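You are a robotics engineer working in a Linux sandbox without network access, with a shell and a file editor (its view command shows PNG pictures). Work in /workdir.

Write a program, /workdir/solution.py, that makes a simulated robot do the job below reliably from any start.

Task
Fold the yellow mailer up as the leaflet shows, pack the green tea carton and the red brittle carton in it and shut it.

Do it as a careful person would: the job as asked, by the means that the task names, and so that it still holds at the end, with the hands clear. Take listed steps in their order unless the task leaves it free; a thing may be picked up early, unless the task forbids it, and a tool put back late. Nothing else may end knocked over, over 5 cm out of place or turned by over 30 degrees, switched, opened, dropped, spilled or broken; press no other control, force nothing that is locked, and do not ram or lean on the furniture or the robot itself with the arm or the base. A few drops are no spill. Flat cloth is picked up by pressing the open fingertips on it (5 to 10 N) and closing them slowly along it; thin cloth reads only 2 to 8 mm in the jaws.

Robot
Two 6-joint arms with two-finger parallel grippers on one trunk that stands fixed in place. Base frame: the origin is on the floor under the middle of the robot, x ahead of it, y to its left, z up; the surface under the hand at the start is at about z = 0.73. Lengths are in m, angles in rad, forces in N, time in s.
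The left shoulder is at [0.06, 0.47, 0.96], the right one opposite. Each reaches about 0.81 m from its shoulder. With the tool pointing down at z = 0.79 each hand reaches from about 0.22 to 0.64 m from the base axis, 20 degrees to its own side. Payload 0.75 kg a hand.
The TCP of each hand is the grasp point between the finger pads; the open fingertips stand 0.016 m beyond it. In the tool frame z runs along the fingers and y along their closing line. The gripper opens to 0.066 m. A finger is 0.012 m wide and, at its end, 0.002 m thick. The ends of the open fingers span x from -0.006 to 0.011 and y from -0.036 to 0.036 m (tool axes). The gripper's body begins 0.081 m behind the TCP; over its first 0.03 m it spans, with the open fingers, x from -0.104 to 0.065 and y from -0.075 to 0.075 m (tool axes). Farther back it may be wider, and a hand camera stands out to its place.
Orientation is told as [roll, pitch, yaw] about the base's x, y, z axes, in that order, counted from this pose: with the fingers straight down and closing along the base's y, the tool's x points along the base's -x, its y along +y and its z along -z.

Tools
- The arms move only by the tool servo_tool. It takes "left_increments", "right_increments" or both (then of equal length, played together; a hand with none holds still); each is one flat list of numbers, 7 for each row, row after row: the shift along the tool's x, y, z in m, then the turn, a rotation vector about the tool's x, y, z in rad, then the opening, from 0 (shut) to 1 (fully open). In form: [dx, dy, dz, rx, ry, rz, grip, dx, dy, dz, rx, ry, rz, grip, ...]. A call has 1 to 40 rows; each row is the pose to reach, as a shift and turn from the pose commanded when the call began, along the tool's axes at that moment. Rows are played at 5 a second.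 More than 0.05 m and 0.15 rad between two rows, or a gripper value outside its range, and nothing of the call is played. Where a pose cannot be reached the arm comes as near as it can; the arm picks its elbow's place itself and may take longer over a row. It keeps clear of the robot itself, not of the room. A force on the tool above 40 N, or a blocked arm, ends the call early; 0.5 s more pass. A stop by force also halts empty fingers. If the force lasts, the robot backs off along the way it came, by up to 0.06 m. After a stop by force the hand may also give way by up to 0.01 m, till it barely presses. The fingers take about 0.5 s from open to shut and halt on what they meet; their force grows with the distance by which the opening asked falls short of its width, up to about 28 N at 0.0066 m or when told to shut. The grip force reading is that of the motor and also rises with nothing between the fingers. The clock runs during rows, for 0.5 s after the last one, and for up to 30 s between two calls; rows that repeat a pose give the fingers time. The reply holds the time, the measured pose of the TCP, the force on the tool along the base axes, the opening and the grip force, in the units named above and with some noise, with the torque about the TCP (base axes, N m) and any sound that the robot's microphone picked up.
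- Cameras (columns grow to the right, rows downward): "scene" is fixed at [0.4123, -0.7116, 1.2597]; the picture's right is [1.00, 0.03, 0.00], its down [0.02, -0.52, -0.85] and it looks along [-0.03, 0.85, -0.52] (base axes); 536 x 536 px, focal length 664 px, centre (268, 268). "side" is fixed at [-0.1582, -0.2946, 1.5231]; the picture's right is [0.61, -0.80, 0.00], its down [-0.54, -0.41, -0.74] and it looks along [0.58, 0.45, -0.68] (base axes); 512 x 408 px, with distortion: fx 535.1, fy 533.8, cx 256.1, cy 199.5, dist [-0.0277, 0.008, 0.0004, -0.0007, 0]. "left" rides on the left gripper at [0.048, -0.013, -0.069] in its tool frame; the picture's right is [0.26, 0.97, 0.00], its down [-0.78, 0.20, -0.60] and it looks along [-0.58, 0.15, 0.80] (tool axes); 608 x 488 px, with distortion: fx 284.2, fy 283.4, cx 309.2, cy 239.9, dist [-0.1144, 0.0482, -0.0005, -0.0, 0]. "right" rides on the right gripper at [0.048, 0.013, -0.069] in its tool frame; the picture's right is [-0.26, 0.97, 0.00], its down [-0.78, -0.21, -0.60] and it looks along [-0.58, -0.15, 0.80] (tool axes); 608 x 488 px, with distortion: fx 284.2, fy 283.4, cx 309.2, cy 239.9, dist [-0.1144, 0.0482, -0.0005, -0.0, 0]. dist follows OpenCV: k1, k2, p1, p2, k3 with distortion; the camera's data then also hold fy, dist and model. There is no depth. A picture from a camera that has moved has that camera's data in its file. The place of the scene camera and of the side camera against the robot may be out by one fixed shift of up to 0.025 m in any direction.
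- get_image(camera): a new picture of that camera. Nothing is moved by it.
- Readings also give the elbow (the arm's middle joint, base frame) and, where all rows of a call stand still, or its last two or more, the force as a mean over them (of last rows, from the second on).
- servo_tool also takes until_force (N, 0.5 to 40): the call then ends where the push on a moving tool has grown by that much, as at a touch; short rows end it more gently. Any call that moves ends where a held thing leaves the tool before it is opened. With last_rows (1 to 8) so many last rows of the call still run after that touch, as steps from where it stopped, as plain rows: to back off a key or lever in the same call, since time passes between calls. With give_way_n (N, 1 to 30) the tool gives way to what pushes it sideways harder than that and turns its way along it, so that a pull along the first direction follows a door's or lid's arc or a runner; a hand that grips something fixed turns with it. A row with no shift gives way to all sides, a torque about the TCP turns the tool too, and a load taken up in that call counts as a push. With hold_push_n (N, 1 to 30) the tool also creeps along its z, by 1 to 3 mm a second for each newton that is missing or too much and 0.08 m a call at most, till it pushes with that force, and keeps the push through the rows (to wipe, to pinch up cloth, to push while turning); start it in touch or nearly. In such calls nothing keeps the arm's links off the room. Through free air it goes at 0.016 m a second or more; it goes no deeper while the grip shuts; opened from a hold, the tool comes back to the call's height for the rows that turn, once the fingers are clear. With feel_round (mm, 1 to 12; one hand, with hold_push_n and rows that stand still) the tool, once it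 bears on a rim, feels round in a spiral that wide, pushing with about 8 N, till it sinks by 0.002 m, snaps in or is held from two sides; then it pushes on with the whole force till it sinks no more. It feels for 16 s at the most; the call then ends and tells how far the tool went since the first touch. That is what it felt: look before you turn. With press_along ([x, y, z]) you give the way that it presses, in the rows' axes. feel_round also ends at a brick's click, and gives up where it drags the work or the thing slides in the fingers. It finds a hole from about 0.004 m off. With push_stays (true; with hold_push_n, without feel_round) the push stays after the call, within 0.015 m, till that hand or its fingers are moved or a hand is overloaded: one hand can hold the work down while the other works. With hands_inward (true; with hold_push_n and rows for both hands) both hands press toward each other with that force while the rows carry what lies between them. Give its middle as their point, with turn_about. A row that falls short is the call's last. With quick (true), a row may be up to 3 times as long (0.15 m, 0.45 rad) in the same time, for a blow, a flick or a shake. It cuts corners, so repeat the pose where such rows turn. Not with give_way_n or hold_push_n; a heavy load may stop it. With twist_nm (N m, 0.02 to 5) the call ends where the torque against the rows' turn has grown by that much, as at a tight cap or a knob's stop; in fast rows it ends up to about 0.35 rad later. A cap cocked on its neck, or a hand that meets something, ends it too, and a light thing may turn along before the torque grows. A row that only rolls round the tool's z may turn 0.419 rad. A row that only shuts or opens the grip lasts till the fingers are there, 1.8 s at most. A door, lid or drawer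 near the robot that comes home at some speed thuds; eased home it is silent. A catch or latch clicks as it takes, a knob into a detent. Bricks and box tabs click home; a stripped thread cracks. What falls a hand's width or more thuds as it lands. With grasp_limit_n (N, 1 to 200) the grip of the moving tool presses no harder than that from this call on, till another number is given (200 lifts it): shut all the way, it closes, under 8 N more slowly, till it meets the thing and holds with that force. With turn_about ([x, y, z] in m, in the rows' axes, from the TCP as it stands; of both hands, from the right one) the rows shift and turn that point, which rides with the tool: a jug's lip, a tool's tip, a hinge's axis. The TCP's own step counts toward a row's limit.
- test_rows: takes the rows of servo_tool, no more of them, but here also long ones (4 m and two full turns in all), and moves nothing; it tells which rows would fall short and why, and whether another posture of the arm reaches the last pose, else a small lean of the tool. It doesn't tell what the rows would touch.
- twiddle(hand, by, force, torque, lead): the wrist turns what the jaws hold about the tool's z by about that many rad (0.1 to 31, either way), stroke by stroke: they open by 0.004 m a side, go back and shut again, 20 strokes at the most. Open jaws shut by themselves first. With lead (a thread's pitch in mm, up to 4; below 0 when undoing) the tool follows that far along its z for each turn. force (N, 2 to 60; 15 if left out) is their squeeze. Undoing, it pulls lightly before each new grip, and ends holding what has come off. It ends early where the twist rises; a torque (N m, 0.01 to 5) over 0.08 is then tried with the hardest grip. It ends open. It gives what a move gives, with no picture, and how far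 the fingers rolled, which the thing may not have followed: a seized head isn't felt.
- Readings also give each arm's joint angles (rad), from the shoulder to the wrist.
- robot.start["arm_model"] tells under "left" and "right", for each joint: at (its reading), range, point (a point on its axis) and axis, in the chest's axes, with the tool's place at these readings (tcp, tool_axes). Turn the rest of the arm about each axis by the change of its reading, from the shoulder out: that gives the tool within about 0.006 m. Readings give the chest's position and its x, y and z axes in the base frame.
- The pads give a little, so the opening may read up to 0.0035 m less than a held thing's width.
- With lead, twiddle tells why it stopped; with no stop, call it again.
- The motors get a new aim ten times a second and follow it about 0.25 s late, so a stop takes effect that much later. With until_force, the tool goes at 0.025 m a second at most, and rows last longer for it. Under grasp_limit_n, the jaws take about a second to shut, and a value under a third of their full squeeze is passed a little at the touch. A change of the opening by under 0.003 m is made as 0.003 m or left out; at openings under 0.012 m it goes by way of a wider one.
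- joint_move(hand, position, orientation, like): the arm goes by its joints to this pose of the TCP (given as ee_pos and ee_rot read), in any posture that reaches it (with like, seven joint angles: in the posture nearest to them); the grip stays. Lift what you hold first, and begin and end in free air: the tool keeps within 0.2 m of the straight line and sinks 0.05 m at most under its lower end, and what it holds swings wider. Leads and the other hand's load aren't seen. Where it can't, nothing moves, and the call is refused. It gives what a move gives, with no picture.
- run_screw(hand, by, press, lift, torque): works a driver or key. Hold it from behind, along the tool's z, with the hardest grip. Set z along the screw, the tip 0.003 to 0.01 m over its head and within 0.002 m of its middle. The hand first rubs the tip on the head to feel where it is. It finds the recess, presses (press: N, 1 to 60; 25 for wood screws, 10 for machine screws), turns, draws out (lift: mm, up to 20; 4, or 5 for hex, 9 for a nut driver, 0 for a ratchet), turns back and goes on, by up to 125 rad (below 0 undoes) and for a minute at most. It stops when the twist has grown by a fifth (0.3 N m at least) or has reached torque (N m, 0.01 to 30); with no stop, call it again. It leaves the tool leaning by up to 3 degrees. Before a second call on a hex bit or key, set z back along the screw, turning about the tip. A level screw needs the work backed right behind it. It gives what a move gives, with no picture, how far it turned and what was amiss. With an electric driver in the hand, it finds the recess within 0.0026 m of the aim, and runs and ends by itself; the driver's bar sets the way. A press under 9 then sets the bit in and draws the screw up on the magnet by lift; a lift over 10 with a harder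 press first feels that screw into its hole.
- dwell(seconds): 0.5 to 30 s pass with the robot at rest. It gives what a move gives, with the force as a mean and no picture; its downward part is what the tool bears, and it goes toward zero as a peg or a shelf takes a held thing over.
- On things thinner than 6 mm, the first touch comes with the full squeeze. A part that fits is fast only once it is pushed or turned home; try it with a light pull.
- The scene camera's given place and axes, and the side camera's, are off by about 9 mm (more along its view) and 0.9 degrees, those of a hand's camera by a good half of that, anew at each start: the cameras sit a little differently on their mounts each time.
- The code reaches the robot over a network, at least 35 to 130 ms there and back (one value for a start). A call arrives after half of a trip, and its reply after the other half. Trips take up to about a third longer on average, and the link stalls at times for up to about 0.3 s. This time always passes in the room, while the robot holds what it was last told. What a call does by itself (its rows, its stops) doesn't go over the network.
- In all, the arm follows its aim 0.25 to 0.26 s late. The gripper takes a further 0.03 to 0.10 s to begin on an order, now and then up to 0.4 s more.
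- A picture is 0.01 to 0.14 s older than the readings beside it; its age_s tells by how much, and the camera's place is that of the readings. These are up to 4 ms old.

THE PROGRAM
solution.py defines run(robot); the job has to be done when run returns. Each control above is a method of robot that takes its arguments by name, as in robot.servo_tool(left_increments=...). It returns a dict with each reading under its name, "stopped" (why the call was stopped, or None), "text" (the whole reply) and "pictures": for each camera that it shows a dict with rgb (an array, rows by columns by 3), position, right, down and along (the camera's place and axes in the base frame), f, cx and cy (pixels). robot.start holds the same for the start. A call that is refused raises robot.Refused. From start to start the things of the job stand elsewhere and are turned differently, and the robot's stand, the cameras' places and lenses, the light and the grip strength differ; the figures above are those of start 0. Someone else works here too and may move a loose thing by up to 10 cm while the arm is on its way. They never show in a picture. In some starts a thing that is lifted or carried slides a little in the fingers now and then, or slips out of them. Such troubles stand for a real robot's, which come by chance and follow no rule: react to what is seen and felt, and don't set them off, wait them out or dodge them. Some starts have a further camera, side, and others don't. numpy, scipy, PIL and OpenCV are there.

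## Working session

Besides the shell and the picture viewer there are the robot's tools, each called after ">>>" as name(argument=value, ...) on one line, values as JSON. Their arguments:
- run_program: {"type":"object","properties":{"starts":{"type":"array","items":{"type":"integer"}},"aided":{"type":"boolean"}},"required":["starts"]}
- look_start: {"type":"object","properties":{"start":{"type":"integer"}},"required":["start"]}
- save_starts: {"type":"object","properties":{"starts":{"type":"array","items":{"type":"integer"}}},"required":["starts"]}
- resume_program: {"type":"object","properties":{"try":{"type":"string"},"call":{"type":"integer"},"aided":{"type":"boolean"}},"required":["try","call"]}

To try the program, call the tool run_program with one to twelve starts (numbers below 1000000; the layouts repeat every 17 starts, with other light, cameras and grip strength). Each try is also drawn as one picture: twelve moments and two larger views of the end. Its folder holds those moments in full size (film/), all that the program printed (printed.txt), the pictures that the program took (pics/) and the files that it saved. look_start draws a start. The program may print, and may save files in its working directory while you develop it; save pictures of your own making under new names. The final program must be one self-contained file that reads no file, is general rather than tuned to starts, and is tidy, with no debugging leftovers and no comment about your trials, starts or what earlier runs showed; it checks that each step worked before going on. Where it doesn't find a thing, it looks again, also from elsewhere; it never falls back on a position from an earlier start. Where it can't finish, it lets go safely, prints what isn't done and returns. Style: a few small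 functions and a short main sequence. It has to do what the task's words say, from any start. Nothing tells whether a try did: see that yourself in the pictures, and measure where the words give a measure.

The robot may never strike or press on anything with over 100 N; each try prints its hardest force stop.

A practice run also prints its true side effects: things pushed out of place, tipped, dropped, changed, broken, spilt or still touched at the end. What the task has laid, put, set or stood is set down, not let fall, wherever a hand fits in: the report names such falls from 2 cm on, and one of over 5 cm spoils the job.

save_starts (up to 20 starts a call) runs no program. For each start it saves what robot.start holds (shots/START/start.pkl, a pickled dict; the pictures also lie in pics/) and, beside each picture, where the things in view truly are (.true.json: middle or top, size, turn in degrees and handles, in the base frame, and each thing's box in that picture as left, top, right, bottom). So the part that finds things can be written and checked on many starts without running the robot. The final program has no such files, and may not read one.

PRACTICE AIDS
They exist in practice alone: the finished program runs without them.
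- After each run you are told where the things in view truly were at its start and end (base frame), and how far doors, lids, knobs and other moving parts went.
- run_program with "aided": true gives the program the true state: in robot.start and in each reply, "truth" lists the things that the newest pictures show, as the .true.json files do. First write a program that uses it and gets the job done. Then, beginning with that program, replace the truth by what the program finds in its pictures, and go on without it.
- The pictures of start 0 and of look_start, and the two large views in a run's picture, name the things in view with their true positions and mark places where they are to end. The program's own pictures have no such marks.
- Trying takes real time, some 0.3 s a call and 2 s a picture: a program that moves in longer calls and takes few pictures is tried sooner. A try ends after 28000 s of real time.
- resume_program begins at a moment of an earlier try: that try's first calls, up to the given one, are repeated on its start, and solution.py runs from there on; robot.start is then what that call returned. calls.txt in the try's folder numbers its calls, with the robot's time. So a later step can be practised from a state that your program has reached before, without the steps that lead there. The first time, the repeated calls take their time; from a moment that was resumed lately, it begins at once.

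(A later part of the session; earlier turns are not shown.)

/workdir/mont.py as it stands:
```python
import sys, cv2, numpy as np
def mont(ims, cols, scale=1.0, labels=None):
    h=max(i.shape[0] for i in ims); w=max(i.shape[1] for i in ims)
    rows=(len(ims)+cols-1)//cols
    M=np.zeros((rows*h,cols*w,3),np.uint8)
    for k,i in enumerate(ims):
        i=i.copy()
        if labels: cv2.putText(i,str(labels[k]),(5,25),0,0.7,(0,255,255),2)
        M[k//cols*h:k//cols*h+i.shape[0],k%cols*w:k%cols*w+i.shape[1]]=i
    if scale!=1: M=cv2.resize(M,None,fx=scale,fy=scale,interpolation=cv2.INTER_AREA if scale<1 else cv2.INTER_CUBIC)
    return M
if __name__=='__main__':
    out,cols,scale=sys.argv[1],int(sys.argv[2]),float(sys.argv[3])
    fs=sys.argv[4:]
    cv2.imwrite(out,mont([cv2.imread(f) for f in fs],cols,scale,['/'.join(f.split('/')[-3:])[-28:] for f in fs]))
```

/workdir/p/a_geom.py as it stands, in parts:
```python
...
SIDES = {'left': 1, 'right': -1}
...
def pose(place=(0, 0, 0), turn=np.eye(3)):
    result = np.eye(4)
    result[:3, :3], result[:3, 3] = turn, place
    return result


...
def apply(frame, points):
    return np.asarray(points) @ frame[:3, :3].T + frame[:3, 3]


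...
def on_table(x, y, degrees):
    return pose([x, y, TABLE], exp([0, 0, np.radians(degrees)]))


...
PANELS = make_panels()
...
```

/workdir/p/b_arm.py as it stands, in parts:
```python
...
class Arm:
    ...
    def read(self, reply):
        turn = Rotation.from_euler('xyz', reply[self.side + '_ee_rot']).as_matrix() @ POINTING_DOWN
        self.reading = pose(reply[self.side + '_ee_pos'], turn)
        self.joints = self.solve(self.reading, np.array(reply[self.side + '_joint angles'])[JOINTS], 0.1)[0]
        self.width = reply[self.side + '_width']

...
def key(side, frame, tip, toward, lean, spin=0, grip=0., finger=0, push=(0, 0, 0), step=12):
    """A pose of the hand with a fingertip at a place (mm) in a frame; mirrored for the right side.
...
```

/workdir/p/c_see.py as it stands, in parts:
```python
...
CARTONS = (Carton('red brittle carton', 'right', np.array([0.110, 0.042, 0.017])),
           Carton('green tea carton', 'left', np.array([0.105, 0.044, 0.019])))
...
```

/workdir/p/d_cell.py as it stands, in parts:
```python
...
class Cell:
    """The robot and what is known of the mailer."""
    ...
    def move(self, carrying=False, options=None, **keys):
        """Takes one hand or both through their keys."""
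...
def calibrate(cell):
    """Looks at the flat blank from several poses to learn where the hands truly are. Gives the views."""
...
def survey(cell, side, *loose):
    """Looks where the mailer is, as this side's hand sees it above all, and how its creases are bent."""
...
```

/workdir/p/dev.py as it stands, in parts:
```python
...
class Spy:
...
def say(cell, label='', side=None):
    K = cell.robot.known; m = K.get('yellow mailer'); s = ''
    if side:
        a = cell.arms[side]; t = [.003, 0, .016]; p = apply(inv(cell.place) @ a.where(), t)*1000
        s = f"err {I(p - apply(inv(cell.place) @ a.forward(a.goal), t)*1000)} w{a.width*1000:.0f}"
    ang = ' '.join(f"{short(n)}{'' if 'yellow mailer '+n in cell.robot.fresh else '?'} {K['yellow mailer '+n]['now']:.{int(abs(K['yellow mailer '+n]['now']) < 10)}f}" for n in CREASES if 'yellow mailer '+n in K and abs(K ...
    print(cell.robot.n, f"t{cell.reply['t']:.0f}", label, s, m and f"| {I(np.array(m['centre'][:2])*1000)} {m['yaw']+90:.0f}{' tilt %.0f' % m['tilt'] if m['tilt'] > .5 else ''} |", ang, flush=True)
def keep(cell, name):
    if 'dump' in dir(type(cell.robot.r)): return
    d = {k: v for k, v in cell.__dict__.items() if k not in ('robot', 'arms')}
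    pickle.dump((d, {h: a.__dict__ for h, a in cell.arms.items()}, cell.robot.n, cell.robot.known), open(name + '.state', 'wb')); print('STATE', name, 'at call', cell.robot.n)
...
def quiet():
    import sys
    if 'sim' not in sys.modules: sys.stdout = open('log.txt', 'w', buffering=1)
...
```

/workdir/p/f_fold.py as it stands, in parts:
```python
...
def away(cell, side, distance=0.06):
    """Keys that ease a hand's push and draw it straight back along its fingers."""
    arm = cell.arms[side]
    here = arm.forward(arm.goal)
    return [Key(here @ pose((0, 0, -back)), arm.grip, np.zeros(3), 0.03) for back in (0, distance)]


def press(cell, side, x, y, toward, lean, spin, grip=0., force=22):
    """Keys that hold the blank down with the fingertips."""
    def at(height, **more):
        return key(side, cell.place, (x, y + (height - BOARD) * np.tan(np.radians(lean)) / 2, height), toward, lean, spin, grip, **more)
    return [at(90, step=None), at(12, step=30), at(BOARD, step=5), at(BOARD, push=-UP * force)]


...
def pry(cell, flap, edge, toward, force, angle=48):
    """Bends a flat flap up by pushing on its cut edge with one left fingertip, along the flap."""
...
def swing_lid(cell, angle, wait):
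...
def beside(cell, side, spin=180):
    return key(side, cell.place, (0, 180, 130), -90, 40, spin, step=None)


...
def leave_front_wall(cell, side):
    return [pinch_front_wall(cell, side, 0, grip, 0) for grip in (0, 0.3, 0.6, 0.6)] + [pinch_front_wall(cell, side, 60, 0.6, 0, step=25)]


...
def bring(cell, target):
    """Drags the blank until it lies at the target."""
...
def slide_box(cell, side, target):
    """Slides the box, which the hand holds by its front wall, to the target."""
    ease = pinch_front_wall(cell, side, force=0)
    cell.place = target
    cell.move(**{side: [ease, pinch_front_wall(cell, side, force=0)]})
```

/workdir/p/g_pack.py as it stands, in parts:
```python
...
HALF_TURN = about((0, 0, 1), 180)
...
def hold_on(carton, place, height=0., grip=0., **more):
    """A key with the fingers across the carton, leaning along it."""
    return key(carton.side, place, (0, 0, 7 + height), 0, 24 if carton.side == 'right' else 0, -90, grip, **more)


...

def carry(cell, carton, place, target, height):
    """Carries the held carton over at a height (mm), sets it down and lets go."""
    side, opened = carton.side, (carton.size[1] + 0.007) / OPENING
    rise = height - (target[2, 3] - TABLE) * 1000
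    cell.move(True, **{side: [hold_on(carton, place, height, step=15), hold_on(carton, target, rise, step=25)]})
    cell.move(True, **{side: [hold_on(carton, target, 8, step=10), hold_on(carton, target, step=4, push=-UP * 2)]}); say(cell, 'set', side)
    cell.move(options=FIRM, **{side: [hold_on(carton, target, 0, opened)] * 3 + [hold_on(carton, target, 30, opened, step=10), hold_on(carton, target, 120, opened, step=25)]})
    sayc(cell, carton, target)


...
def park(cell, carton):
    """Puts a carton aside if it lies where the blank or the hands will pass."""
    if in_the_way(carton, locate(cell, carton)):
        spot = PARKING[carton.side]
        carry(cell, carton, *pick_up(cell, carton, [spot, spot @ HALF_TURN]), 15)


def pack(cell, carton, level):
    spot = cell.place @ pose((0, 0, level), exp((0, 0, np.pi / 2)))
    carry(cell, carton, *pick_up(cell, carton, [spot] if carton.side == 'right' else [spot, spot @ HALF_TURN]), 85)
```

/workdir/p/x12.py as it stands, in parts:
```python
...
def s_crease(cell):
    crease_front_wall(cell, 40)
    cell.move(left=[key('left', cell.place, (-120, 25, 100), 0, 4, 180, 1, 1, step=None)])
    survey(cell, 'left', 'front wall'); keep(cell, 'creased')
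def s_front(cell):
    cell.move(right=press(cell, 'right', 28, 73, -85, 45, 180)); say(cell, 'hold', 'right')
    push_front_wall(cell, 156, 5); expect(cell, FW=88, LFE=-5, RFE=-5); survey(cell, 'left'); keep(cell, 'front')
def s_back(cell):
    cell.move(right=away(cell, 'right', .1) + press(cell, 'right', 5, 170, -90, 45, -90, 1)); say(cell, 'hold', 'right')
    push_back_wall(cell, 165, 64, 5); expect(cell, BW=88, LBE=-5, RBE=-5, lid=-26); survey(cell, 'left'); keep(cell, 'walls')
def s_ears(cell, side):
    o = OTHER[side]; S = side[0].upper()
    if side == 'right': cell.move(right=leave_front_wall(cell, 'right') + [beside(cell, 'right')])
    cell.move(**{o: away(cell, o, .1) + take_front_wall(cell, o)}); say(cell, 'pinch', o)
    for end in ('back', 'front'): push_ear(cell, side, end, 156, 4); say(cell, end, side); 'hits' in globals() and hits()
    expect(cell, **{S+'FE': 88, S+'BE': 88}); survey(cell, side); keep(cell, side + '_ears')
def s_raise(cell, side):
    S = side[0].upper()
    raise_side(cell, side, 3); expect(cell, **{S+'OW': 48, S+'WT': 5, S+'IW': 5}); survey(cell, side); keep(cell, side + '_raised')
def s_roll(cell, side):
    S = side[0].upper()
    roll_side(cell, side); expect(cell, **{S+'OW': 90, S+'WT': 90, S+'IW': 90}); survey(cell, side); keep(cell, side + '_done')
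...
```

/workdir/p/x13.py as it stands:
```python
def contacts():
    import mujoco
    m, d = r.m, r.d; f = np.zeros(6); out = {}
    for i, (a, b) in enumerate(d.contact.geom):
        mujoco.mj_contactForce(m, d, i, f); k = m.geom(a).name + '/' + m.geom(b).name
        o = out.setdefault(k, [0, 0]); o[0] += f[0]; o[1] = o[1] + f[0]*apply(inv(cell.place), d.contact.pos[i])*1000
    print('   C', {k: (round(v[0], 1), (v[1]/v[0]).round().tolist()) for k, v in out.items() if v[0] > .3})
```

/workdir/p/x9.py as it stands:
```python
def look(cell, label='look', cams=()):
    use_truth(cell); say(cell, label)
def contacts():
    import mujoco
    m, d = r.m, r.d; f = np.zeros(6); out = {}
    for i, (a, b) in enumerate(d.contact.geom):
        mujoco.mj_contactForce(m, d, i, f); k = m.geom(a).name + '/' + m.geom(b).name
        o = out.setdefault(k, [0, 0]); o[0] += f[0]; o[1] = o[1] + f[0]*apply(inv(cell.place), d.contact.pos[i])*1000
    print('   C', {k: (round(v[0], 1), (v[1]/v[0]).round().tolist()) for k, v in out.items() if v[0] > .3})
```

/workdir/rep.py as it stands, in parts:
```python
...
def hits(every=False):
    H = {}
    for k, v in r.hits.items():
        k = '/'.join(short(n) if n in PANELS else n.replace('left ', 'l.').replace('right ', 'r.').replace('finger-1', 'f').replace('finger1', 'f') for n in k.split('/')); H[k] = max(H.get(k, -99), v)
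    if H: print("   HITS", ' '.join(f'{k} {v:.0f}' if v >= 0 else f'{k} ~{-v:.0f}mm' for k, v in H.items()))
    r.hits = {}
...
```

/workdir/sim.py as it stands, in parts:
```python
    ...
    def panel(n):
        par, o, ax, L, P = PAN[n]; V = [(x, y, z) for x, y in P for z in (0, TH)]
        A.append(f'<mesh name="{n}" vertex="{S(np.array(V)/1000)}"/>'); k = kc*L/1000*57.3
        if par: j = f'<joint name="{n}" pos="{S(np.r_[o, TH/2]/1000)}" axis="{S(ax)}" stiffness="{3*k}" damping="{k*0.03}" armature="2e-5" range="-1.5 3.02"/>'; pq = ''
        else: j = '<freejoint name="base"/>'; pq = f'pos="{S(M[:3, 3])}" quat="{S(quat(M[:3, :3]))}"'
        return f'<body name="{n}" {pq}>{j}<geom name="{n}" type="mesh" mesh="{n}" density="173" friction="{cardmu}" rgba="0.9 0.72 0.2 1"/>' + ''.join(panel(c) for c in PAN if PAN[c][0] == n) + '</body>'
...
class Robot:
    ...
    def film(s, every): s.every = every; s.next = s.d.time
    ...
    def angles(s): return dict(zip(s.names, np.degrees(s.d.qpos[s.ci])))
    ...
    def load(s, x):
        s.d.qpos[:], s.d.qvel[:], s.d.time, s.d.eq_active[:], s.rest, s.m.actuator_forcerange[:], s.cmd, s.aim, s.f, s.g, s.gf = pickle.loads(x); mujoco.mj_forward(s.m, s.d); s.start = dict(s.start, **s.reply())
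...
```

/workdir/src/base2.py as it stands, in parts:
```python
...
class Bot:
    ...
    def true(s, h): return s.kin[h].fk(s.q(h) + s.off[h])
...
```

```bash
cd /workdir && python3 - <<'E'
s=open('/workdir/p/x12.py').read()
print(s[-600:])
s=s[:s.index('def contacts(')]
s+='''def s_open(cell):
    far = max(apply(cell.place, np.pad(np.array(panel.outline) / 1000, ((0, 0), (0, 1))))[:, 0].max() for panel in PANELS.values())
    for c in CARTONS: park(cell, c)
    bring(cell, on_table(np.clip(far - 0.29, 0.31, 0.33), 0.12, 0))
    cell.move(right=press(cell, 'right', 180, 115, -60, 38, 90)); say(cell, 'hold', 'right')
    for force in (8, 11, 14):
        pry(cell, 'left lid wing', (187, 138), -90, force)
        if cell.angles['left lid wing'] > 8: break
    cell.move(right=away(cell, 'right') + press(cell, 'right', -22, 75, -80, 45, -90)); say(cell, 'hold', 'right')
    for _ in range(3):
        swing_lid(cell, 100, 4); survey(cell, 'left', 'back wall', 'left lid wing')
        if cell.angles['back wall'] > 25: break
    cell.move(right=away(cell, 'right', .12)); bring(cell, on_table(.385, 0.12, 0)); keep(cell, 'lid')
def s_pack(cell):
    slide_box(cell, 'left', on_table(.385, .04, 0)); cell.move(left=leave_front_wall(cell, 'left') + [beside(cell, 'left')], right=[beside(cell, 'right')]); survey(cell, 'left'); keep(cell, 'box')
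    pack(cell, CARTONS[1], .0026); cell.move(left=[beside(cell, 'left')]); survey(cell, 'right'); pack(cell, CARTONS[0], .0216); cell.move(right=[beside(cell, 'right')]); survey(cell, 'left'); keep(cell, 'packed')
def H(): 'hits' in globals() and hits()
def run(robot):
    quiet()
    cell = Cell(Spy(robot)); globals()['cell'] = cell; calibrate(cell); keep(cell, 'cal')
    s_open(cell); H(); s_crease(cell); H(); s_front(cell); H(); s_back(cell); H()
    for side in SIDES: s_ears(cell, side); s_raise(cell, side); H(); s_roll(cell, side); H()
    s_pack(cell)
'''
open('/workdir/p/x13.py','w').write(s)
E
tail -7 p/x9.py >> p/dev.py
time python3 rep.py p/x13.py "r = sim.Robot(0); run(r); save('packed')" | grep -v "open err\|out err\|pinch\|hold err" | cut -c1-220
```

```text
side):
    S = side[0].upper()
    roll_side(cell, side); expect(cell, **{S+'OW': 90, S+'WT': 90, S+'IW': 90}); survey(cell, side); keep(cell, side + '_done')
def contacts():
    import mujoco
    m, d = r.m, r.d; f = np.zeros(6); out = {}
    for i, (a, b) in enumerate(d.contact.geom):
        mujoco.mj_contactForce(m, d, i, f); k = m.geom(a).name + '/' + m.geom(b).name
        o = out.setdefault(k, [0, 0]); o[0] += f[0]; o[1] = o[1] + f[0]*apply(inv(cell.place), d.contact.pos[i])*1000
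    print('   C', {k: (round(v[0], 1), (v[1]/v[0]).round().tolist()) for k, v in out.items() if v[0] > .3})

misfit [0.2 0.4 0.2 0.9 0.2 0.6 0.6 0.5 0.2 0.5 0.2 0.4]
34 t25 gripped err 0,0,0 w42 | 307,149 -24 | 
     red 425,-198,730 -44 true 423,-196,739 137 tilt 0
36 t28 set err 0,-1,0 w42 | 307,149 -24 | 
     red 560,-135,730 0 true 556,-137,738 -178 tilt 0
46   SEE 198 0.74 311,124,-3 moved 1,4,-3 vs -1,0,0 
52   SEE 142 0.79 312,124,-2 moved 1,0,0 vs -1,0,0 
53 t53 pried err -1,3,-3 w66 | 312,125 -2 | LLW 45
58   SEE 154 0.79 312,124,-2 moved 0,0,0 vs -1,0,0 LLW 20
62 t78 swung err 15,8,2 w66 | 316,126 -4 tilt 1 | BW 92 lid 25
67   SEE 55 0.46 316,127,-5 moved 5,3,-2 vs 0,1,0 BW 45 lid -0(12) LLW 48(20)
74   SEE 128 0.56 381,119,0 moved -4,-1,0 vs -1,-1,0 lid 0(12) LLW 44(20)
   HITS red brittle carton/r.f 28 RBE/r.f 10 LOW/l.f 11 RLW/r.f 14 LLW/l.f 8 base/r.f 18 lid/l.f 6 r.rail/RLW ~1mm r.block/TF 1 r.block/lid ~3mm r.block/RLW ~8mm ROW/r.f 11
77 t108 tilted err 1,0,0 w-2 | 369,124 -1 tilt 41 | FW 41 BW 68 lid 17
84   SEE 120 0.62 376,117,2 moved -5,-3,2 vs -1,0,0 FW 15 BW 51(46) lid 2(12) LLW 40(20)
   HITS FW/r.f 12 l.cam/table ~4mm LLW/l.f 1 lid/l.f 1
87 t139 over err -4,-5,7 w66 | 379,116 2 | FW 148 LFE -6.8 RFE -6.7
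92   SEE 124 0.64 378,117,2 moved 2,0,0 vs -1,1,0 lid 6(12) LLW 40(20)
   HITS r.block/RLW ~11mm base/r.f 9 FW/l.f 12 r.cam/RFE ~8mm
95 t165 over err 0,-3,11 w2 | 375,120 4 | BW 150 lid -47 LBE -13 LLW 1.6 RBE -12 RWT -2.1 RIW 2.1
101   SEE 168 0.66 373,122,5 moved -5,4,2 vs -1,-1,0 FW 85(88) BW 84 lid -22 LLW 37(18)
   HITS base/r.f 6 r.block/RLW ~11mm RIW/r.f 23 lid/l.f 32 LLW/l.f 2 l.rail/LLW ~5mm l.cam/LLW ~8mm
104 t193 ear over err 0,2,-1 w-2 | 373,121 4 | BW 87 LBE 155
105 t195 back err 0,0,0 w-2 | 373,121 4 | LBE 92
   HITS RIW/r.f 9 FW/r.f 15 l.rail/table ~9mm LBE/l.f 2 l.cam/LFE ~7mm l.rail/LIW ~11mm l.rail/LWT ~11mm l.rail/LLW ~12mm
107 t208 ear over err 4,3,0 w-2 | 374,120 4 | BW 82 LFE 147 LLW 28
108 t210 front err 0,0,0 w-2 | 374,120 4 | BW 85 LFE 87 LLW 20
   HITS FW/r.f 26 LFE/l.f 2 l.rail/LLW 2
112   SEE 145 0.66 373,120,4 moved 0,-2,-1 vs 0,-1,0 FW 88 LBE 89(92) LLW 23(20)
114 t215 lifted err 0,0,0 w66 | 374,76 6 tilt 7 | FW 86
115 t218 down err 0,0,0 w66 | 378,115 2 | LOW 6.3 LWT 5.0 LIW 4.7
116 t225 up err 2,0,1 w66 | 381,114 2 | LOW 79 LWT 38 LIW 29
121   SEE 110 0.60 380,115,2 moved 6,-5,-2 vs -1,1,0 LOW 45(41) LWT 10(17) LIW 11
   HITS FW/r.f 30 LIW/l.f 1
122 t231 upright err 1,1,1 w66 | 381,114 2 | LOW 82 LWT 31 LIW 24
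123 t237 down err 2,-2,3 w19 | 383,113 2 | LFE 89 LBE 89 LOW 88 LWT 85 LIW 82
   click left
124 t239 squeeze err 3,-1,4 w8 | 384,113 2 | LWT 90 LIW 91
130   SEE 106 0.61 382,115,2 moved 2,0,0 vs -1,2,0 LLW 24(20)
   HITS FW/r.f 30 LIW/l.f 31 LOW/l.f 29
134 t265 ear over err 1,-2,-1 w-2 | 385,115 3 | RBE 153
135 t267 back err 0,0,0 w-2 | 385,115 3 | RBE 91
   HITS FW/r.f 27 FW/l.f 26 r.rail/red brittle carton ~1mm r.rail/table ~9mm RBE/r.f 2 r.cam/RFE ~4mm r.rail/RIW ~9mm r.rail/RWT ~9mm r.rail/ROW ~12mm
137 t280 ear over err 5,-4,-1 w-2 | 385,116 3 | RFE 149
138 t282 front err 0,0,0 w-2 | 385,116 3 | RFE 88
   HITS FW/l.f 28 RFE/r.f 3 r.rail/RLW ~3mm
142   SEE 116 0.64 384,116,3 moved 2,0,1 vs -1,0,0 FW 89 LFE 84(89) LOW 84(89)
144 t287 lifted err 0,0,0 w66 | 379,155 1 tilt 5 | 
145 t290 down err 0,0,0 w66 | 387,118 4 | ROW 7.1 RWT 4.7 RIW 4.3
146 t297 up err 3,-1,2 w66 | 390,117 4 | ROW 88 RWT 31 RIW 21
151   SEE 85 0.59 389,115,5 moved 5,-1,2 vs -1,-1,0 LFE 84(89) LWT 96(91) RBE 87(91) RWT 9(14) RIW 9
   HITS FW/l.f 26 LWT/l.f 5 RIW/r.f 2
152 t303 upright err 2,-1,1 w66 | 390,116 5 | FW 87 ROW 82 RIW 24
153 t307 down err 5,1,5 w19 | 391,116 5 | RBE 89 ROW 88 RWT 85 RIW 82
   click right
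154 t309 squeeze err 5,0,6 w8 | 391,116 5 | RWT 91 RIW 90
160   SEE 111 0.60 391,114,5 moved 2,-1,0 vs 0,-1,0 LFE 84(89) LBE 98(89) LWT 98(91)
   HITS FW/l.f 26 RIW/r.f 28 ROW/r.f 29
166   SEE 130 0.55 404,66,7 moved 19,26,7 vs -1,1,0 LFE 84(89) LBE 99(89) LWT 106(91) RBE 79(89)
173 t326 gripped err 0,0,0 w44 | 404,65 8 | FW 91
     gre 305,491,730 -87 true 305,492,740 93 tilt 0
175 t334 set err -1,1,0 w44 | 404,65 8 | 
     gre 404,66,733 -83 true 404,68,742 97 tilt 0
181   SEE 184 0.64 402,65,8 moved -2,-1,0 vs -1,1,0 FW 93(91) LFE 84(89) LBE 105(89) LWT 102(91) LIW 84(88) RBE 75(89)
188 t348 gripped err 0,0,0 w42 | 401,65 8 | 
     red 558,-135,730 0 true 557,-136,738 -179 tilt 0
190 t355 set err 2,-3,-2 w42 | 258,244 -23 | BW 91 lid -56 TF 14 LLW 18
     red 402,65,752 98 true 405,62,738 -83 tilt 0
196   SEE 40 0.48 258,242,-24 moved -145,177,-31 vs -1,-2,-1 FW 83(89) BW 86(90) lid -33(-38) TF -0(15) LFE 84(89) LBE 105(89) LWT 102(91) LIW 84(88) RBE 75(89)
   HITS FW/l.f 27 l.block/r.rail 32 green tea carton/l.f 14 l.rail/lid ~5mm r.rail/RLW 0 red brittle carton/r.f 28 RLW/r.f 6 LLW/l.f 1 r.block/TF 9 lid/l.f 0
real	1m30.197s
user	1m50.175s
sys	0m0.942s
```

```bash
cd /workdir && python3 - <<'E'
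s=open('p/g_pack.py').read()
s=s.replace('''def carry(cell, carton, place, target, height):
    """Carries the held carton over at a height (mm), sets it down and lets go."""''','''def carry(cell, carton, place, target, height, by=None):
    """Carries the held carton over, by way of a place if one is given, at a height (mm); sets it down and lets go."""''')
s=s.replace("""    cell.move(True, **{side: [hold_on(carton, place, height, step=15), hold_on(carton, target, rise, step=25)]})
""","""    way = [hold_on(carton, place, 15, step=10)]
    if by is not None:
        way += [hold_on(carton, pose(by, target[:3, :3]), lift, step=25) for lift in (15, height)]
    cell.move(True, **{side: way + [hold_on(carton, target, rise, step=25)]})
""")
s=s.replace("[spot, spot @ HALF_TURN]), 85)","[spot, spot @ HALF_TURN]), 80,\n          apply(cell.place, (-0.01, SIDES[carton.side] * 0.175, 0)))")
open('p/g_pack.py','w').write(s)
s=open('p/x13.py').read()
s=s.replace("""    slide_box(cell, 'left', on_table(.385, .04, 0)); cell.move(left=leave_front_wall(cell, 'left') + [beside(cell, 'left')], right=[beside(cell, 'right')]);""","""    cell.move(right=[key('right', cell.place, (0, 260, 170), -90, 30, 180, step=None)])
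    slide_box(cell, 'left', on_table(.385, .04, 0)); cell.move(left=leave_front_wall(cell, 'left') + [beside(cell, 'left')]);""").replace("cell.move(right=[beside(cell, 'right')]); survey(cell, 'left'); keep(cell, 'packed')","cell.move(right=[beside(cell, 'right', -90)]); survey(cell, 'left'); keep(cell, 'packed')")
open('p/x13.py','w').write(s)
E
time python3 rep.py p/x13.py "load('both'); r.film(1); s_pack(cell); save('packed'); sheet.update(k=12, views=[(-150,35)], n=220, span=.35)" | cut -c1-220
```

```text
7   SEE 148 0.55 387,41,2 moved 2,1,2 vs -1,1,0 LFE 81(89) LWT 105(91) LIW 81(88) RBE 80(89) ROW 83(89) RWT 96(90)
14 t239 gripped err 0,0,0 w44 | 388,40 2 | FW 87 BW 85 lid -23 LFE 89 LBE 89 LOW 89 LWT 91 LIW 88 LLW 14 RFE 89 RBE 89 ROW 89 RWT 90 RIW 89 RLW 14
     gre 400,560,730 0 true 400,560,740 0 tilt 0
16 t247 set err -1,1,0 w44 | 388,40 2 | 
     gre 387,41,733 -88 true 386,42,742 -88 tilt 0
22   SEE 176 0.59 387,40,2 moved 0,-1,0 vs 0,0,0 LFE 80(89) LBE 97(89) LOW 90 LWT 105(91) LIW 81(88) RBE 80(89) ROW 89 RWT 95(90)
29 t260 gripped err 0,0,0 w42 | 381,43 1 | BW 91 RLW 11
     red 561,-129,730 -1 true 560,-129,738 -0 tilt 0
31 t268 set err -2,-2,-5 w43 | 343,200 -18 | RLW 14
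     red 387,40,752 92 true 385,36,738 95 tilt 0
37   SEE 114 0.64 343,200,-17 moved -44,160,-19 vs 1,0,0 BW 92 LFE 78(89) LBE 97(89) LWT 101(91) LIW 78(88) RBE 78(89) RWT 95(91)
   HITS FW/l.f 28 green tea carton/l.f 14 l.rail/lid ~8mm r.rail/RLW 5 r.cam/RLW ~10mm red brittle carton/r.f 28 r.cam/mugs ~1mm r.block/TF 1 r.block/lid 0 r.block/RLW ~2mm RLW/r.f 1
real	0m14.305s
user	0m19.141s
sys	0m0.247s
```

```bash
cd /workdir && python3 rep.py p/x13.py "
load('both'); c0 = carry
def carry(cell, carton, *a):
    if carton.side == 'right': r.film(.6)
    c0(cell, carton, *a); r.every = None
say = sayc = lambda *a: None
s_pack(cell); sheet.update(k=12, views=[(-170,15)], n=220, span=.3, centre=(0,-.1,.1))" | tail -1
```

```text
   HITS FW/l.f 28 green tea carton/l.f 14 l.rail/lid ~8mm r.rail/RLW 5 r.cam/RLW ~10mm red brittle carton/r.f 28 r.cam/mugs ~1mm r.block/TF 1 r.block/lid 0 r.block/RLW ~2mm RLW/r.f 1
```

View /workdir/v/s.png

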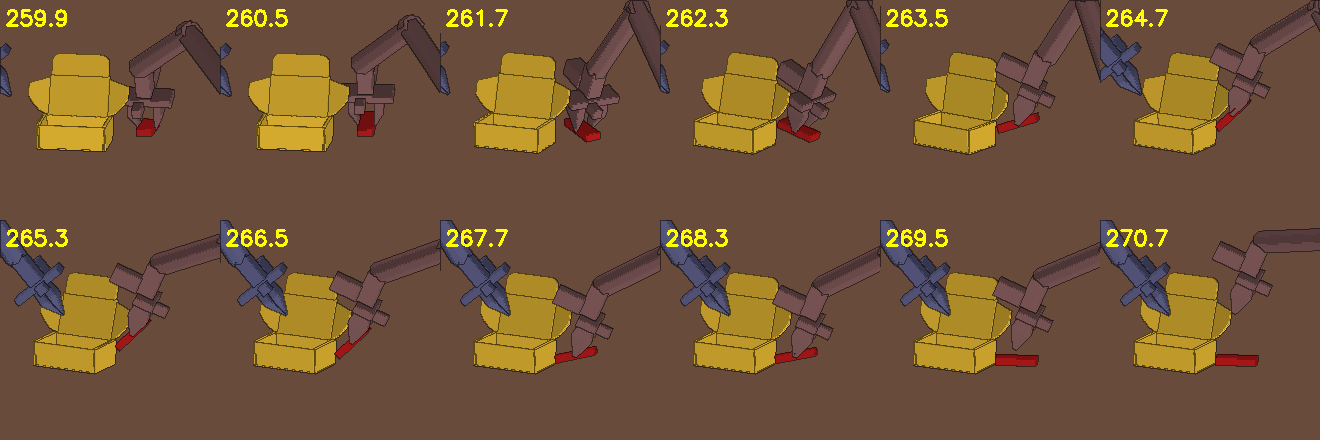

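```bash
cd /workdir && python3 - <<'E'
import json,glob
d=json.load(open(glob.glob('shots/0/pics/*scene.true.json')[0]))
for t in (d if isinstance(d,list) else d['things']):
    if t['name'] in ('yellow mailer','yellow mailer tuck flap','yellow mailer left inner wall'): print(t)
E
sed -i 's/^    s_pack(cell)$/    pack(cell, CARTONS[1], .0026) if 0 else None/' p/x13.py; ./mkp p/x13.py
```

```text
{'name': 'yellow mailer', 'centre': [0.307, 0.149, 0.731], 'size': [0.186, 0.113, 0.003], 'yaw': -114.0, 'tilt': 0, 'foot_top_z': [0.73, 0.733], 'box': [164, 223, 290, 297]}
{'name': 'yellow mailer left inner wall', 'centre': [0.386, 0.329, 0.731], 'handles': [[0.396, 0.351, 0.731]], 'moves': 'turns', 'axis': [0.92, -0.4, 0.0], 'pivot': [0.373, 0.3, 0.731], 'now': 0.0, 'shut_open': [90.0, 0.0], 'box': [249, 193, 319, 219]}
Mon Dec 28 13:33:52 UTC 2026
```

>>> run_program(starts=[0,4,9], aided=true)

```text
start 0: the program crashed; ended at 191 s after 110 calls; force stops 1, the hardest at 51 N; side effects: gift box right inner is still touched; picture: runs/033_start0/film.png
truly, at the start (base frame, m): yellow mailer middle [0.307, 0.149, 0.731], turned -114.0 degrees; green tea carton middle [0.305, 0.492, 0.739], turned 93.0 degrees; yellow mailer inside top [0.311, 0.147, 0.733], turned -114.0 degrees; red brittle carton middle [0.423, -0.198, 0.738], turned 137.0 degrees; yellow mailer right outer wall middle [0.256, 0.033, 0.731], turned to -0.0 degrees (shut 90.0, open 0.0); yellow mailer right wall top middle [0.242, 0.001, 0.731], turned to 0.0 degrees (shut 90.0, open 0.0); yellow mailer right back ear middle [0.341, 0.008, 0.731], turned to 0.0 degrees (shut 90.0, open 0.0); yellow mailer right inner wall middle [0.227, -0.032, 0.731], turned to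 0.0 degrees (shut 90.0, open 0.0); yellow mailer right front ear middle [0.18, 0.079, 0.731], turned to -0.0 degrees (shut 90.0, open 0.0); yellow mailer back wall middle [0.388, 0.113, 0.731], turned to -0.0 degrees (shut 90.0, open 0.0); yellow mailer right lid wing middle [0.426, -0.02, 0.731], turned to 0.0 degrees (shut 90.0, open 0.0); yellow mailer front wall middle [0.226, 0.185, 0.731], turned to 0.0 degrees (shut 90.0, open 0.0); yellow mailer lid middle [0.468, 0.078, 0.731], turned to -0.0 degrees (shut 90.0, open 0.0); yellow mailer left inner wall middle [0.386, 0.329, 0.731], turned to 0.0 degrees (shut 90.0, open 0.0); yellow mailer left front ear middle [0.273, 0.289, 0.731], turned to -0.0 degrees (shut 90.0, open 0.0); yellow mailer left wall top middle [0.372, 0.297, 0.731], turned to 0.0 degrees (shut 90.0, open 0.0)
truly, at the end (base frame, m): yellow mailer middle [0.379, 0.126, 0.732], turned -92.0 degrees; green tea carton middle [0.305, 0.492, 0.739], turned 93.0 degrees; yellow mailer inside top [0.383, 0.126, 0.733], turned -92.0 degrees; red brittle carton middle [0.561, -0.133, 0.738], turned -180.0 degrees; yellow mailer right wall top middle [0.375, -0.036, 0.732], turned to -0.3 degrees (shut 90.0, open 0.0); yellow mailer right inner wall middle [0.374, -0.071, 0.731], turned to 0.3 degrees (shut 90.0, open 0.0); yellow mailer left back ear middle [0.458, 0.239, 0.756], turned to 0.0 degrees (shut 90.0, open 0.0); yellow mailer right outer wall middle [0.376, 0.0, 0.732], turned to -0.0 degrees (shut 90.0, open 0.0); yellow mailer left lid wing middle [0.507, 0.227, 0.83], turned to 16.6 degrees (shut 90.0, open 0.0); yellow mailer right back ear middle [0.452, 0.009, 0.756], turned to 0.2 degrees (shut 90.0, open 0.0); yellow mailer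 left outer wall middle [0.383, 0.252, 0.732], turned to 0.3 degrees (shut 90.0, open 0.0); yellow mailer left wall top middle [0.384, 0.288, 0.732], turned to 0.1 degrees (shut 90.0, open 0.0); yellow mailer right front ear middle [0.289, 0.013, 0.732], turned to 1.2 degrees (shut 90.0, open 0.0); yellow mailer left inner wall middle [0.385, 0.323, 0.732], turned to -0.0 degrees (shut 90.0, open 0.0); yellow mailer back wall middle [0.456, 0.124, 0.757], turned to 51.7 degrees (shut 90.0, open 0.0); yellow mailer lid middle [0.509, 0.122, 0.826], turned to 0.8 degrees (shut 90.0, open 0.0)
truly, parts that move: yellow mailer right outer wall turns from 90 (shut) to 0 (open) degrees: -0 at the start, -0 to 2.4 on the way, -0 at the end; yellow mailer right wall top turns from 90 (shut) to 0 (open) degrees: 0 at the start, -0.3 to 0.4 on the way, -0.3 at the end; yellow mailer right back ear turns from 90 (shut) to 0 (open) degrees: 0 at the start, -1.4 to 1 on the way, 0.2 at the end; yellow mailer right inner wall turns from 90 (shut) to 0 (open) degrees: 0 at the start, 0 to 0.3 on the way, 0.3 at the end; yellow mailer right front ear turns from 90 (shut) to 0 (open) degrees: -0 at the start, -0 to 2.1 on the way, 1.2 at the end; yellow mailer back wall turns from 90 (shut) to 0 (open) degrees: -0 at the start, -0.1 to 102.1 on the way, 51.7 at the end; yellow mailer right lid wing turns from 90 (shut) to 0 (open) degrees: 0 at the start, 0 to 0 on the way, -0 at the end; yellow mailer front wall turns from 90 (shut) to 0 (open) degrees: 0 at the start, 0 to 8.5 on the way, 0 at the end
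Traceback (most recent call last):
  File "solution.py", line 1158, in run
    s_open(cell); H(); s_crease(cell); H(); s_front(cell); H(); s_back(cell); H()
                                                                ~~~~~~^^^^^^
  File "solution.py", line 1124, in s_back
    push_back_wall(cell, 165, 64, 5); expect(cell, BW=88, LBE=-5, RBE=-5, lid=-26); survey(cell, 'left'); keep(cell, 'walls')
    ~~~~~~~~~~~~~~^^^^^^^^^^^^^^^^^^
  File "solution.py", line 826, in push_back_wall
    cell.move(left=way); say(cell, 'over', 'left')
    ~~~~~~~~~^^^^^^^^^^
  File "solution.py", line 585, in move
    raise Trouble(stop)
<run_path>.Trouble: stopped in row 27 (left hand): the force on the tool passed its limit at 51 N (the readings are from after the stop); the commanded pose is now the measured one

start 4: the program crashed; ended at 37 s after 34 calls; force stops 0; side effects: none; picture: runs/033_start4/film.png
truly, at the start (base frame, m): yellow mailer middle [0.328, 0.17, 0.731], turned -83.0 degrees; green tea carton middle [0.412, 0.495, 0.739], turned 140.0 degrees; yellow mailer inside top [0.332, 0.171, 0.733], turned -83.0 degrees; red brittle carton middle [0.463, -0.147, 0.738], turned -22.0 degrees; yellow mailer right inner wall middle [0.35, -0.025, 0.731], turned to 0.0 degrees (shut 90.0, open 0.0); yellow mailer right wall top middle [0.346, 0.01, 0.731], turned to 0.0 degrees (shut 90.0, open 0.0); yellow mailer right outer wall middle [0.342, 0.045, 0.731], turned to -0.0 degrees (shut 90.0, open 0.0); yellow mailer left inner wall middle [0.305, 0.366, 0.731], turned to 0.0 degrees (shut 90.0, open 0.0); yellow mailer left wall top middle [0.309, 0.331, 0.731], turned to 0.0 degrees (shut 90.0, open 0.0); yellow mailer right back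 ear middle [0.428, 0.066, 0.731], turned to 0.0 degrees (shut 90.0, open 0.0); yellow mailer right front ear middle [0.254, 0.046, 0.731], turned to -0.0 degrees (shut 90.0, open 0.0); yellow mailer left back ear middle [0.402, 0.295, 0.731], turned to 0.0 degrees (shut 90.0, open 0.0); yellow mailer left outer wall middle [0.314, 0.296, 0.731], turned to -0.0 degrees (shut 90.0, open 0.0); yellow mailer left lid wing middle [0.491, 0.296, 0.731], turned to -0.0 degrees (shut 90.0, open 0.0); yellow mailer left front ear middle [0.228, 0.275, 0.731], turned to -0.0 degrees (shut 90.0, open 0.0); yellow mailer right lid wing middle [0.515, 0.085, 0.731], turned to 0.0 degrees (shut 90.0, open 0.0)
truly, at the end (base frame, m): yellow mailer middle [0.328, 0.17, 0.731], turned -83.0 degrees; green tea carton middle [0.412, 0.495, 0.739], turned 140.0 degrees; yellow mailer inside top [0.332, 0.171, 0.733], turned -83.0 degrees; red brittle carton middle [0.529, -0.112, 0.738], turned -21.0 degrees; yellow mailer left outer wall middle [0.314, 0.296, 0.731], turned to -0.0 degrees (shut 90.0, open 0.0); yellow mailer left back ear middle [0.402, 0.295, 0.731], turned to 0.0 degrees (shut 90.0, open 0.0); yellow mailer left wall top middle [0.309, 0.331, 0.731], turned to 0.0 degrees (shut 90.0, open 0.0); yellow mailer right inner wall middle [0.35, -0.025, 0.731], turned to 0.0 degrees (shut 90.0, open 0.0); yellow mailer left inner wall middle [0.305, 0.366, 0.731], turned to 0.0 degrees (shut 90.0, open 0.0); yellow mailer left front ear middle [0.228, 0.275, 0.731], turned to -0.0 degrees (shut 90.0, open 0.0); yellow mailer back wall middle [0.417, 0.181, 0.731], turned to -0.0 degrees (shut 90.0, open 0.0); yellow mailer right wall top middle [0.346, 0.01, 0.731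], turned to 0.0 degrees (shut 90.0, open 0.0); yellow mailer left lid wing middle [0.491, 0.296, 0.731], turned to -0.0 degrees (shut 90.0, open 0.0); banded mug middle [0.389, -0.325, 0.77], turned -174.0 degrees; spoon rest middle [0.511, -0.321, 0.735], turned -90.0 degrees; brass spoon middle [0.49, -0.32, 0.744], turned -90.0 degrees
truly, parts that move: yellow mailer right inner wall turns from 90 (shut) to 0 (open) degrees: 0 at the start, 0 to 0 on the way, 0 at the end; yellow mailer right wall top turns from 90 (shut) to 0 (open) degrees: 0 at the start, 0 to 0 on the way, 0 at the end; yellow mailer right outer wall turns from 90 (shut) to 0 (open) degrees: -0 at the start, -0 to -0 on the way, -0 at the end; yellow mailer left inner wall turns from 90 (shut) to 0 (open) degrees: 0 at the start, 0 to 0 on the way, 0 at the end; yellow mailer left wall top turns from 90 (shut) to 0 (open) degrees: 0 at the start, 0 to 0 on the way, 0 at the end; yellow mailer right back ear turns from 90 (shut) to 0 (open) degrees: 0 at the start, 0 to 0 on the way, 0 at the end; yellow mailer right front ear turns from 90 (shut) to 0 (open) degrees: -0 at the start, -0 to -0 on the way, -0 at the end; yellow mailer left back ear turns from 90 (shut) to 0 (open) degrees: 0 at the start, 0 to 0 on the way, 0 at the end
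Traceback (most recent call last):
  File "solution.py", line 1158, in run
    s_open(cell); H(); s_crease(cell); H(); s_front(cell); H(); s_back(cell); H()
    ~~~~~~^^^^^^
  File "solution.py", line 1139, in s_open
    for c in CARTONS: park(cell, c)
                      ~~~~^^^^^^^^^
  File "solution.py", line 1022, in park
    carry(cell, carton, *pick_up(cell, carton, [spot, spot @ HALF_TURN]), 15)
                         ~~~~~~~^^^^^^^^^^^^^^^^^^^^^^^^^^^^^^^^^^^^^^^^
  File "solution.py", line 994, in pick_up
    raise Trouble(f'the {carton.name} is not in the fingers')
<run_path>.Trouble: the red brittle carton is not in the fingers

start 9: the program crashed; ended at 186 s after 101 calls; force stops 1, the hardest at 44 N; side effects: gift box lid is still touched; gift box right inner is still touched; gift box left dust is still touched; picture: runs/033_start9/film.png
truly, at the start (base frame, m): yellow mailer middle [0.336, 0.109, 0.731], turned -79.0 degrees; green tea carton middle [0.443, 0.508, 0.739], turned 117.0 degrees; yellow mailer inside top [0.34, 0.11, 0.733], turned -79.0 degrees; red brittle carton middle [0.402, -0.184, 0.738], turned 43.0 degrees; yellow mailer right front ear middle [0.272, -0.02, 0.731], turned to -0.0 degrees (shut 90.0, open 0.0); yellow mailer right outer wall middle [0.361, -0.014, 0.731], turned to -0.0 degrees (shut 90.0, open 0.0); yellow mailer front wall middle [0.249, 0.093, 0.731], turned to 0.0 degrees (shut 90.0, open 0.0); yellow mailer right wall top middle [0.367, -0.049, 0.731], turned to 0.0 degrees (shut 90.0, open 0.0); yellow mailer right inner wall middle [0.374, -0.084, 0.731], turned to 0.0 degrees (shut 90.0, open 0.0); yellow mailer right back ear middle [0.444, 0.013, 0.731],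 turned to 0.0 degrees (shut 90.0, open 0.0); yellow mailer back wall middle [0.424, 0.127, 0.731], turned to -0.0 degrees (shut 90.0, open 0.0); yellow mailer left front ear middle [0.228, 0.206, 0.731], turned to -0.0 degrees (shut 90.0, open 0.0); yellow mailer left inner wall middle [0.299, 0.303, 0.731], turned to 0.0 degrees (shut 90.0, open 0.0); yellow mailer left outer wall middle [0.312, 0.233, 0.731], turned to -0.0 degrees (shut 90.0, open 0.0); yellow mailer left wall top middle [0.305, 0.268, 0.731], turned to 0.0 degrees (shut 90.0, open 0.0); yellow mailer right lid wing middle [0.53, 0.039, 0.731], turned to 0.0 degrees (shut 90.0, open 0.0)
truly, at the end (base frame, m): yellow mailer middle [0.367, 0.129, 0.732], turned -88.0 degrees; green tea carton middle [0.443, 0.508, 0.739], turned 117.0 degrees; yellow mailer inside top [0.371, 0.129, 0.733], turned -88.0 degrees; red brittle carton middle [0.557, -0.129, 0.738], turned 0.0 degrees; yellow mailer right wall top middle [0.374, -0.033, 0.732], turned to -0.2 degrees (shut 90.0, open 0.0); yellow mailer right inner wall middle [0.375, -0.068, 0.731], turned to 0.4 degrees (shut 90.0, open 0.0); yellow mailer left lid wing middle [0.382, 0.236, 0.846], turned to 4.5 degrees (shut 90.0, open 0.0); yellow mailer right outer wall middle [0.372, 0.003, 0.732], turned to -0.3 degrees (shut 90.0, open 0.0); yellow mailer right back ear middle [0.418, 0.016, 0.761], turned to -1.1 degrees (shut 90.0, open 0.0); yellow mailer lid middle [0.388, 0.13, 0.846], turned to -6.7 degrees (shut 90.0, open 0.0); yellow mailer left back ear middle [0.408, 0.246, 0.761], turned to 0.0 degrees (shut 90.0, open 0.0); yellow mailer back wall middle [0.412, 0.131, 0.762], turned to 110.2 degrees (shut 90.0, open 0.0);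 yellow mailer right front ear middle [0.284, 0.01, 0.732], turned to 1.3 degrees (shut 90.0, open 0.0); yellow mailer left outer wall middle [0.362, 0.255, 0.732], turned to 0.5 degrees (shut 90.0, open 0.0); yellow mailer right lid wing middle [0.393, 0.024, 0.846], turned to 0.0 degrees (shut 90.0, open 0.0); yellow mailer tuck flap middle [0.369, 0.129, 0.927], turned to 0.0 degrees (shut 90.0, open 0.0)
truly, parts that move: yellow mailer right front ear turns from 90 (shut) to 0 (open) degrees: -0 at the start, -0 to 1.4 on the way, 1.3 at the end; yellow mailer right outer wall turns from 90 (shut) to 0 (open) degrees: -0 at the start, -2.7 to 1.9 on the way, -0.3 at the end; yellow mailer front wall turns from 90 (shut) to 0 (open) degrees: 0 at the start, 0 to 8.8 on the way, 0.3 at the end; yellow mailer right wall top turns from 90 (shut) to 0 (open) degrees: 0 at the start, -0.2 to 1.1 on the way, -0.2 at the end; yellow mailer right inner wall turns from 90 (shut) to 0 (open) degrees: 0 at the start, 0 to 1.7 on the way, 0.4 at the end; yellow mailer right back ear turns from 90 (shut) to 0 (open) degrees: 0 at the start, -1.1 to 0.5 on the way, -1.1 at the end; yellow mailer back wall turns from 90 (shut) to 0 (open) degrees: -0 at the start, -0 to 110.2 on the way, 110.2 at the end; yellow mailer left front ear turns from 90 (shut) to 0 (open) degrees: -0 at the start, -0 to -0 on the way, 0 at the end
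Traceback (most recent call last):
  File "solution.py", line 1158, in run
    s_open(cell); H(); s_crease(cell); H(); s_front(cell); H(); s_back(cell); H()
                                                                ~~~~~~^^^^^^
  File "solution.py", line 1124, in s_back
    push_back_wall(cell, 165, 64, 5); expect(cell, BW=88, LBE=-5, RBE=-5, lid=-26); survey(cell, 'left'); keep(cell, 'walls')
    ~~~~~~~~~~~~~~^^^^^^^^^^^^^^^^^^
  File "solution.py", line 826, in push_back_wall
    cell.move(left=way); say(cell, 'over', 'left')
    ~~~~~~~~~^^^^^^^^^^
  File "solution.py", line 585, in move
    raise Trouble(stop)
<run_path>.Trouble: stopped in row 15 (left hand): the force on the tool passed its limit at 44 N (the readings are from after the stop); the commanded pose is now the measured one
```

```bash
cd /workdir; for n in 0 4 9; do echo == $n; cut -c1-250 runs/033_start$n/log.txt; done; grep -n "ound\|someone\|moved" runs/033_start4/calls.txt | head -5
```

```text
== 0
misfit [1.  0.9 0.7 1.2 0.5 0.5 0.6 1.5 0.7 0.6 0.4 0.7]
STATE cal at call 24
34 t38 gripped err -2,4,1 w42 | 307,149 -24 | 
     red 424,-196,730 -45 true 426,-195,739 135 tilt 0
36 t42 set err -3,0,0 w42 | 307,149 -24 | 
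     red 560,-135,730 0 true 561,-133,738 -180 tilt 0
50   SEE 253 0.84 313,128,-6 moved 3,8,-6 vs 2,-3,1 
56   SEE 258 0.87 314,123,-3 moved 4,3,-3 vs 1,-3,0 
57 t71 hold err -2,3,3 w0 | 312,126 -3 | 
62   SEE 170 0.83 314,125,-3 moved 0,2,0 vs 2,-1,0 
63 t80 pried err -2,6,-7 w66 | 312,126 -3 | LLW 39
68   SEE 178 0.80 315,124,-2 moved 0,0,0 vs 3,-2,1 LLW 15
70 t92 hold err 2,0,4 w0 | 313,128 -3 | LLW 15
72 t106 swung err 12,6,4 w66 | 315,127 -4 tilt 2 | BW 99 lid 4.0 LLW 17 RFE 2.1 ROW 2.4
77   SEE 149 0.72 317,125,-3 moved 2,0,-1 vs 2,-2,1 BW 49
84   SEE 270 0.82 375,123,-2 moved -10,3,-2 vs 2,-2,0 
90   SEE 266 0.82 380,122,-1 moved -5,2,-1 vs 1,-2,0 
STATE lid at call 90
93 t148 tilted err 1,2,0 w0 | 378,125 -1 tilt 9 | FW 8.5 BW 102
100   SEE 220 0.77 380,122,-1 moved 0,0,0 vs 1,-3,0 BW 52
STATE creased at call 100
101 t168 hold err -1,0,0 w0 | 379,125 -1 | FW 0.0 BW 52 lid 0.8
TEXT 102 ["left hand out of reach, approached as far as the arm can: row 6 (row 6: the arm would meet the robot's body; short by 0.007 m and 0.0 rad)"]
103 t175 over err -119,1,-3 w66 | 379,125 -1 | 
TEXT 104 ["left hand out of reach, approached as far as the arm can: row 2 (row 2: the arm would meet the robot's body; short by 0.025 m and 0.017 rad)"]
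108   SEE 95 0.56 380,123,-1 moved 0,1,0 vs 1,-2,0 FW 89(0) RFE -3(1)
STATE front at call 108
109 t185 hold err 1,4,4 w66 | 379,126 -2 | ROW -0.0
TEXT 110 ['stops so far: 1, the hardest at 51 N', 'stopped in row 27 (left hand): the force on the tool passed its limit at 51 N (the readings are from after the stop); the commanded pose is now the measured one']
== 4
misfit [0.4 0.3 0.5 2.2 0.3 1.1 0.4 0.9 0.3 0.6 0.4 0.5]
STATE cal at call 24
34 t37 gripped err -1,5,3 w0 | 328,170 7 | 
     red 456,-146,730 -26 true 529,-112,738 -21 tilt 0
== 9
misfit [0.8 1.1 1.1 0.7 0.6 0.3 0.7 0.8 0.4 0.4 0.6 0.8]
STATE cal at call 24
34 t36 gripped err -1,4,1 w41 | 336,109 11 | 
     red 402,-187,730 40 true 399,-180,739 41 tilt 0
36 t39 set err -1,5,0 w41 | 336,109 11 | 
     red 560,-135,730 0 true 557,-129,738 0 tilt 0
46   SEE 272 0.81 332,117,3 moved 2,-3,3 vs 3,-2,0 
52   SEE 273 0.80 331,118,2 moved 1,-2,2 vs 4,-2,0 
53 t64 hold err 0,1,3 w0 | 328,121 2 | 
58   SEE 163 0.76 333,119,2 moved 1,1,0 vs 5,-2,0 
59 t72 pried err -3,5,-8 w66 | 327,120 2 | LLW 40
64   SEE 173 0.76 332,119,2 moved -1,0,0 vs 4,-1,0 LLW 15
66 t84 hold err 1,1,4 w0 | 328,121 2 | LLW 15
68 t98 swung err 7,0,4 w66 | 331,121 0 | BW 102 lid 5.1 LLW 17
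73   SEE 148 0.73 334,119,0 moved 2,0,-2 vs 3,-2,0 BW 51 lid 1(5)
80   SEE 231 0.76 380,121,0 moved -5,1,0 vs 3,-2,0 
STATE lid at call 80
83 t131 tilted err 3,0,1 w0 | 377,125 -1 tilt 9 | FW 8.8
90   SEE 211 0.76 380,123,-1 moved 0,1,0 vs 3,-2,0 BW 52
STATE creased at call 90
91 t150 hold err -1,0,0 w0 | 377,125 -1 | FW 0.0 BW 53 lid 0.8
93 t163 over err 2,2,-1 w66 | 379,126 -1 | 
98   SEE 129 0.67 383,123,-1 moved 2,1,-1 vs 4,-3,0 FW 92(0) LFE -4(0) RFE -5(1)
STATE front at call 98
99 t172 hold err 0,4,4 w66 | 379,126 -1 | 
TEXT 101 ['stops so far: 1, the hardest at 44 N', 'stopped in row 15 (left hand): the force on the tool passed its limit at 44 N (the readings are from after the stop); the commanded pose is now the measured one']
```

```bash
cd /workdir && ls runs/033_start0/film | tail -4; tail -3 runs/033_start0/calls.txt | cut -c1-300; python3 - <<'E'
import cv2
from mont import mont
ims=[]
for n in (0,9):
    im=cv2.imread(f'runs/033_start{n}/film.png'); print(im.shape)
    h=im.shape[0]; ims.append(im[int(h*.52):])
cv2.imwrite('v/a.png', cv2.resize(cv2.vconcat([i[:ims[0].shape[0],:ims[0].shape[1]] for i in ims]),None,fx=.7,fy=.7,interpolation=cv2.INTER_AREA))
E
```

```text
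08_118s.png
09_143s.png
10_175s.png
11_191s.png
108 176.5 s get_image
109 184.6 s servo_tool
110 190.7 s servo_tool
(1000, 1280, 3)
(1000, 1280, 3)
```

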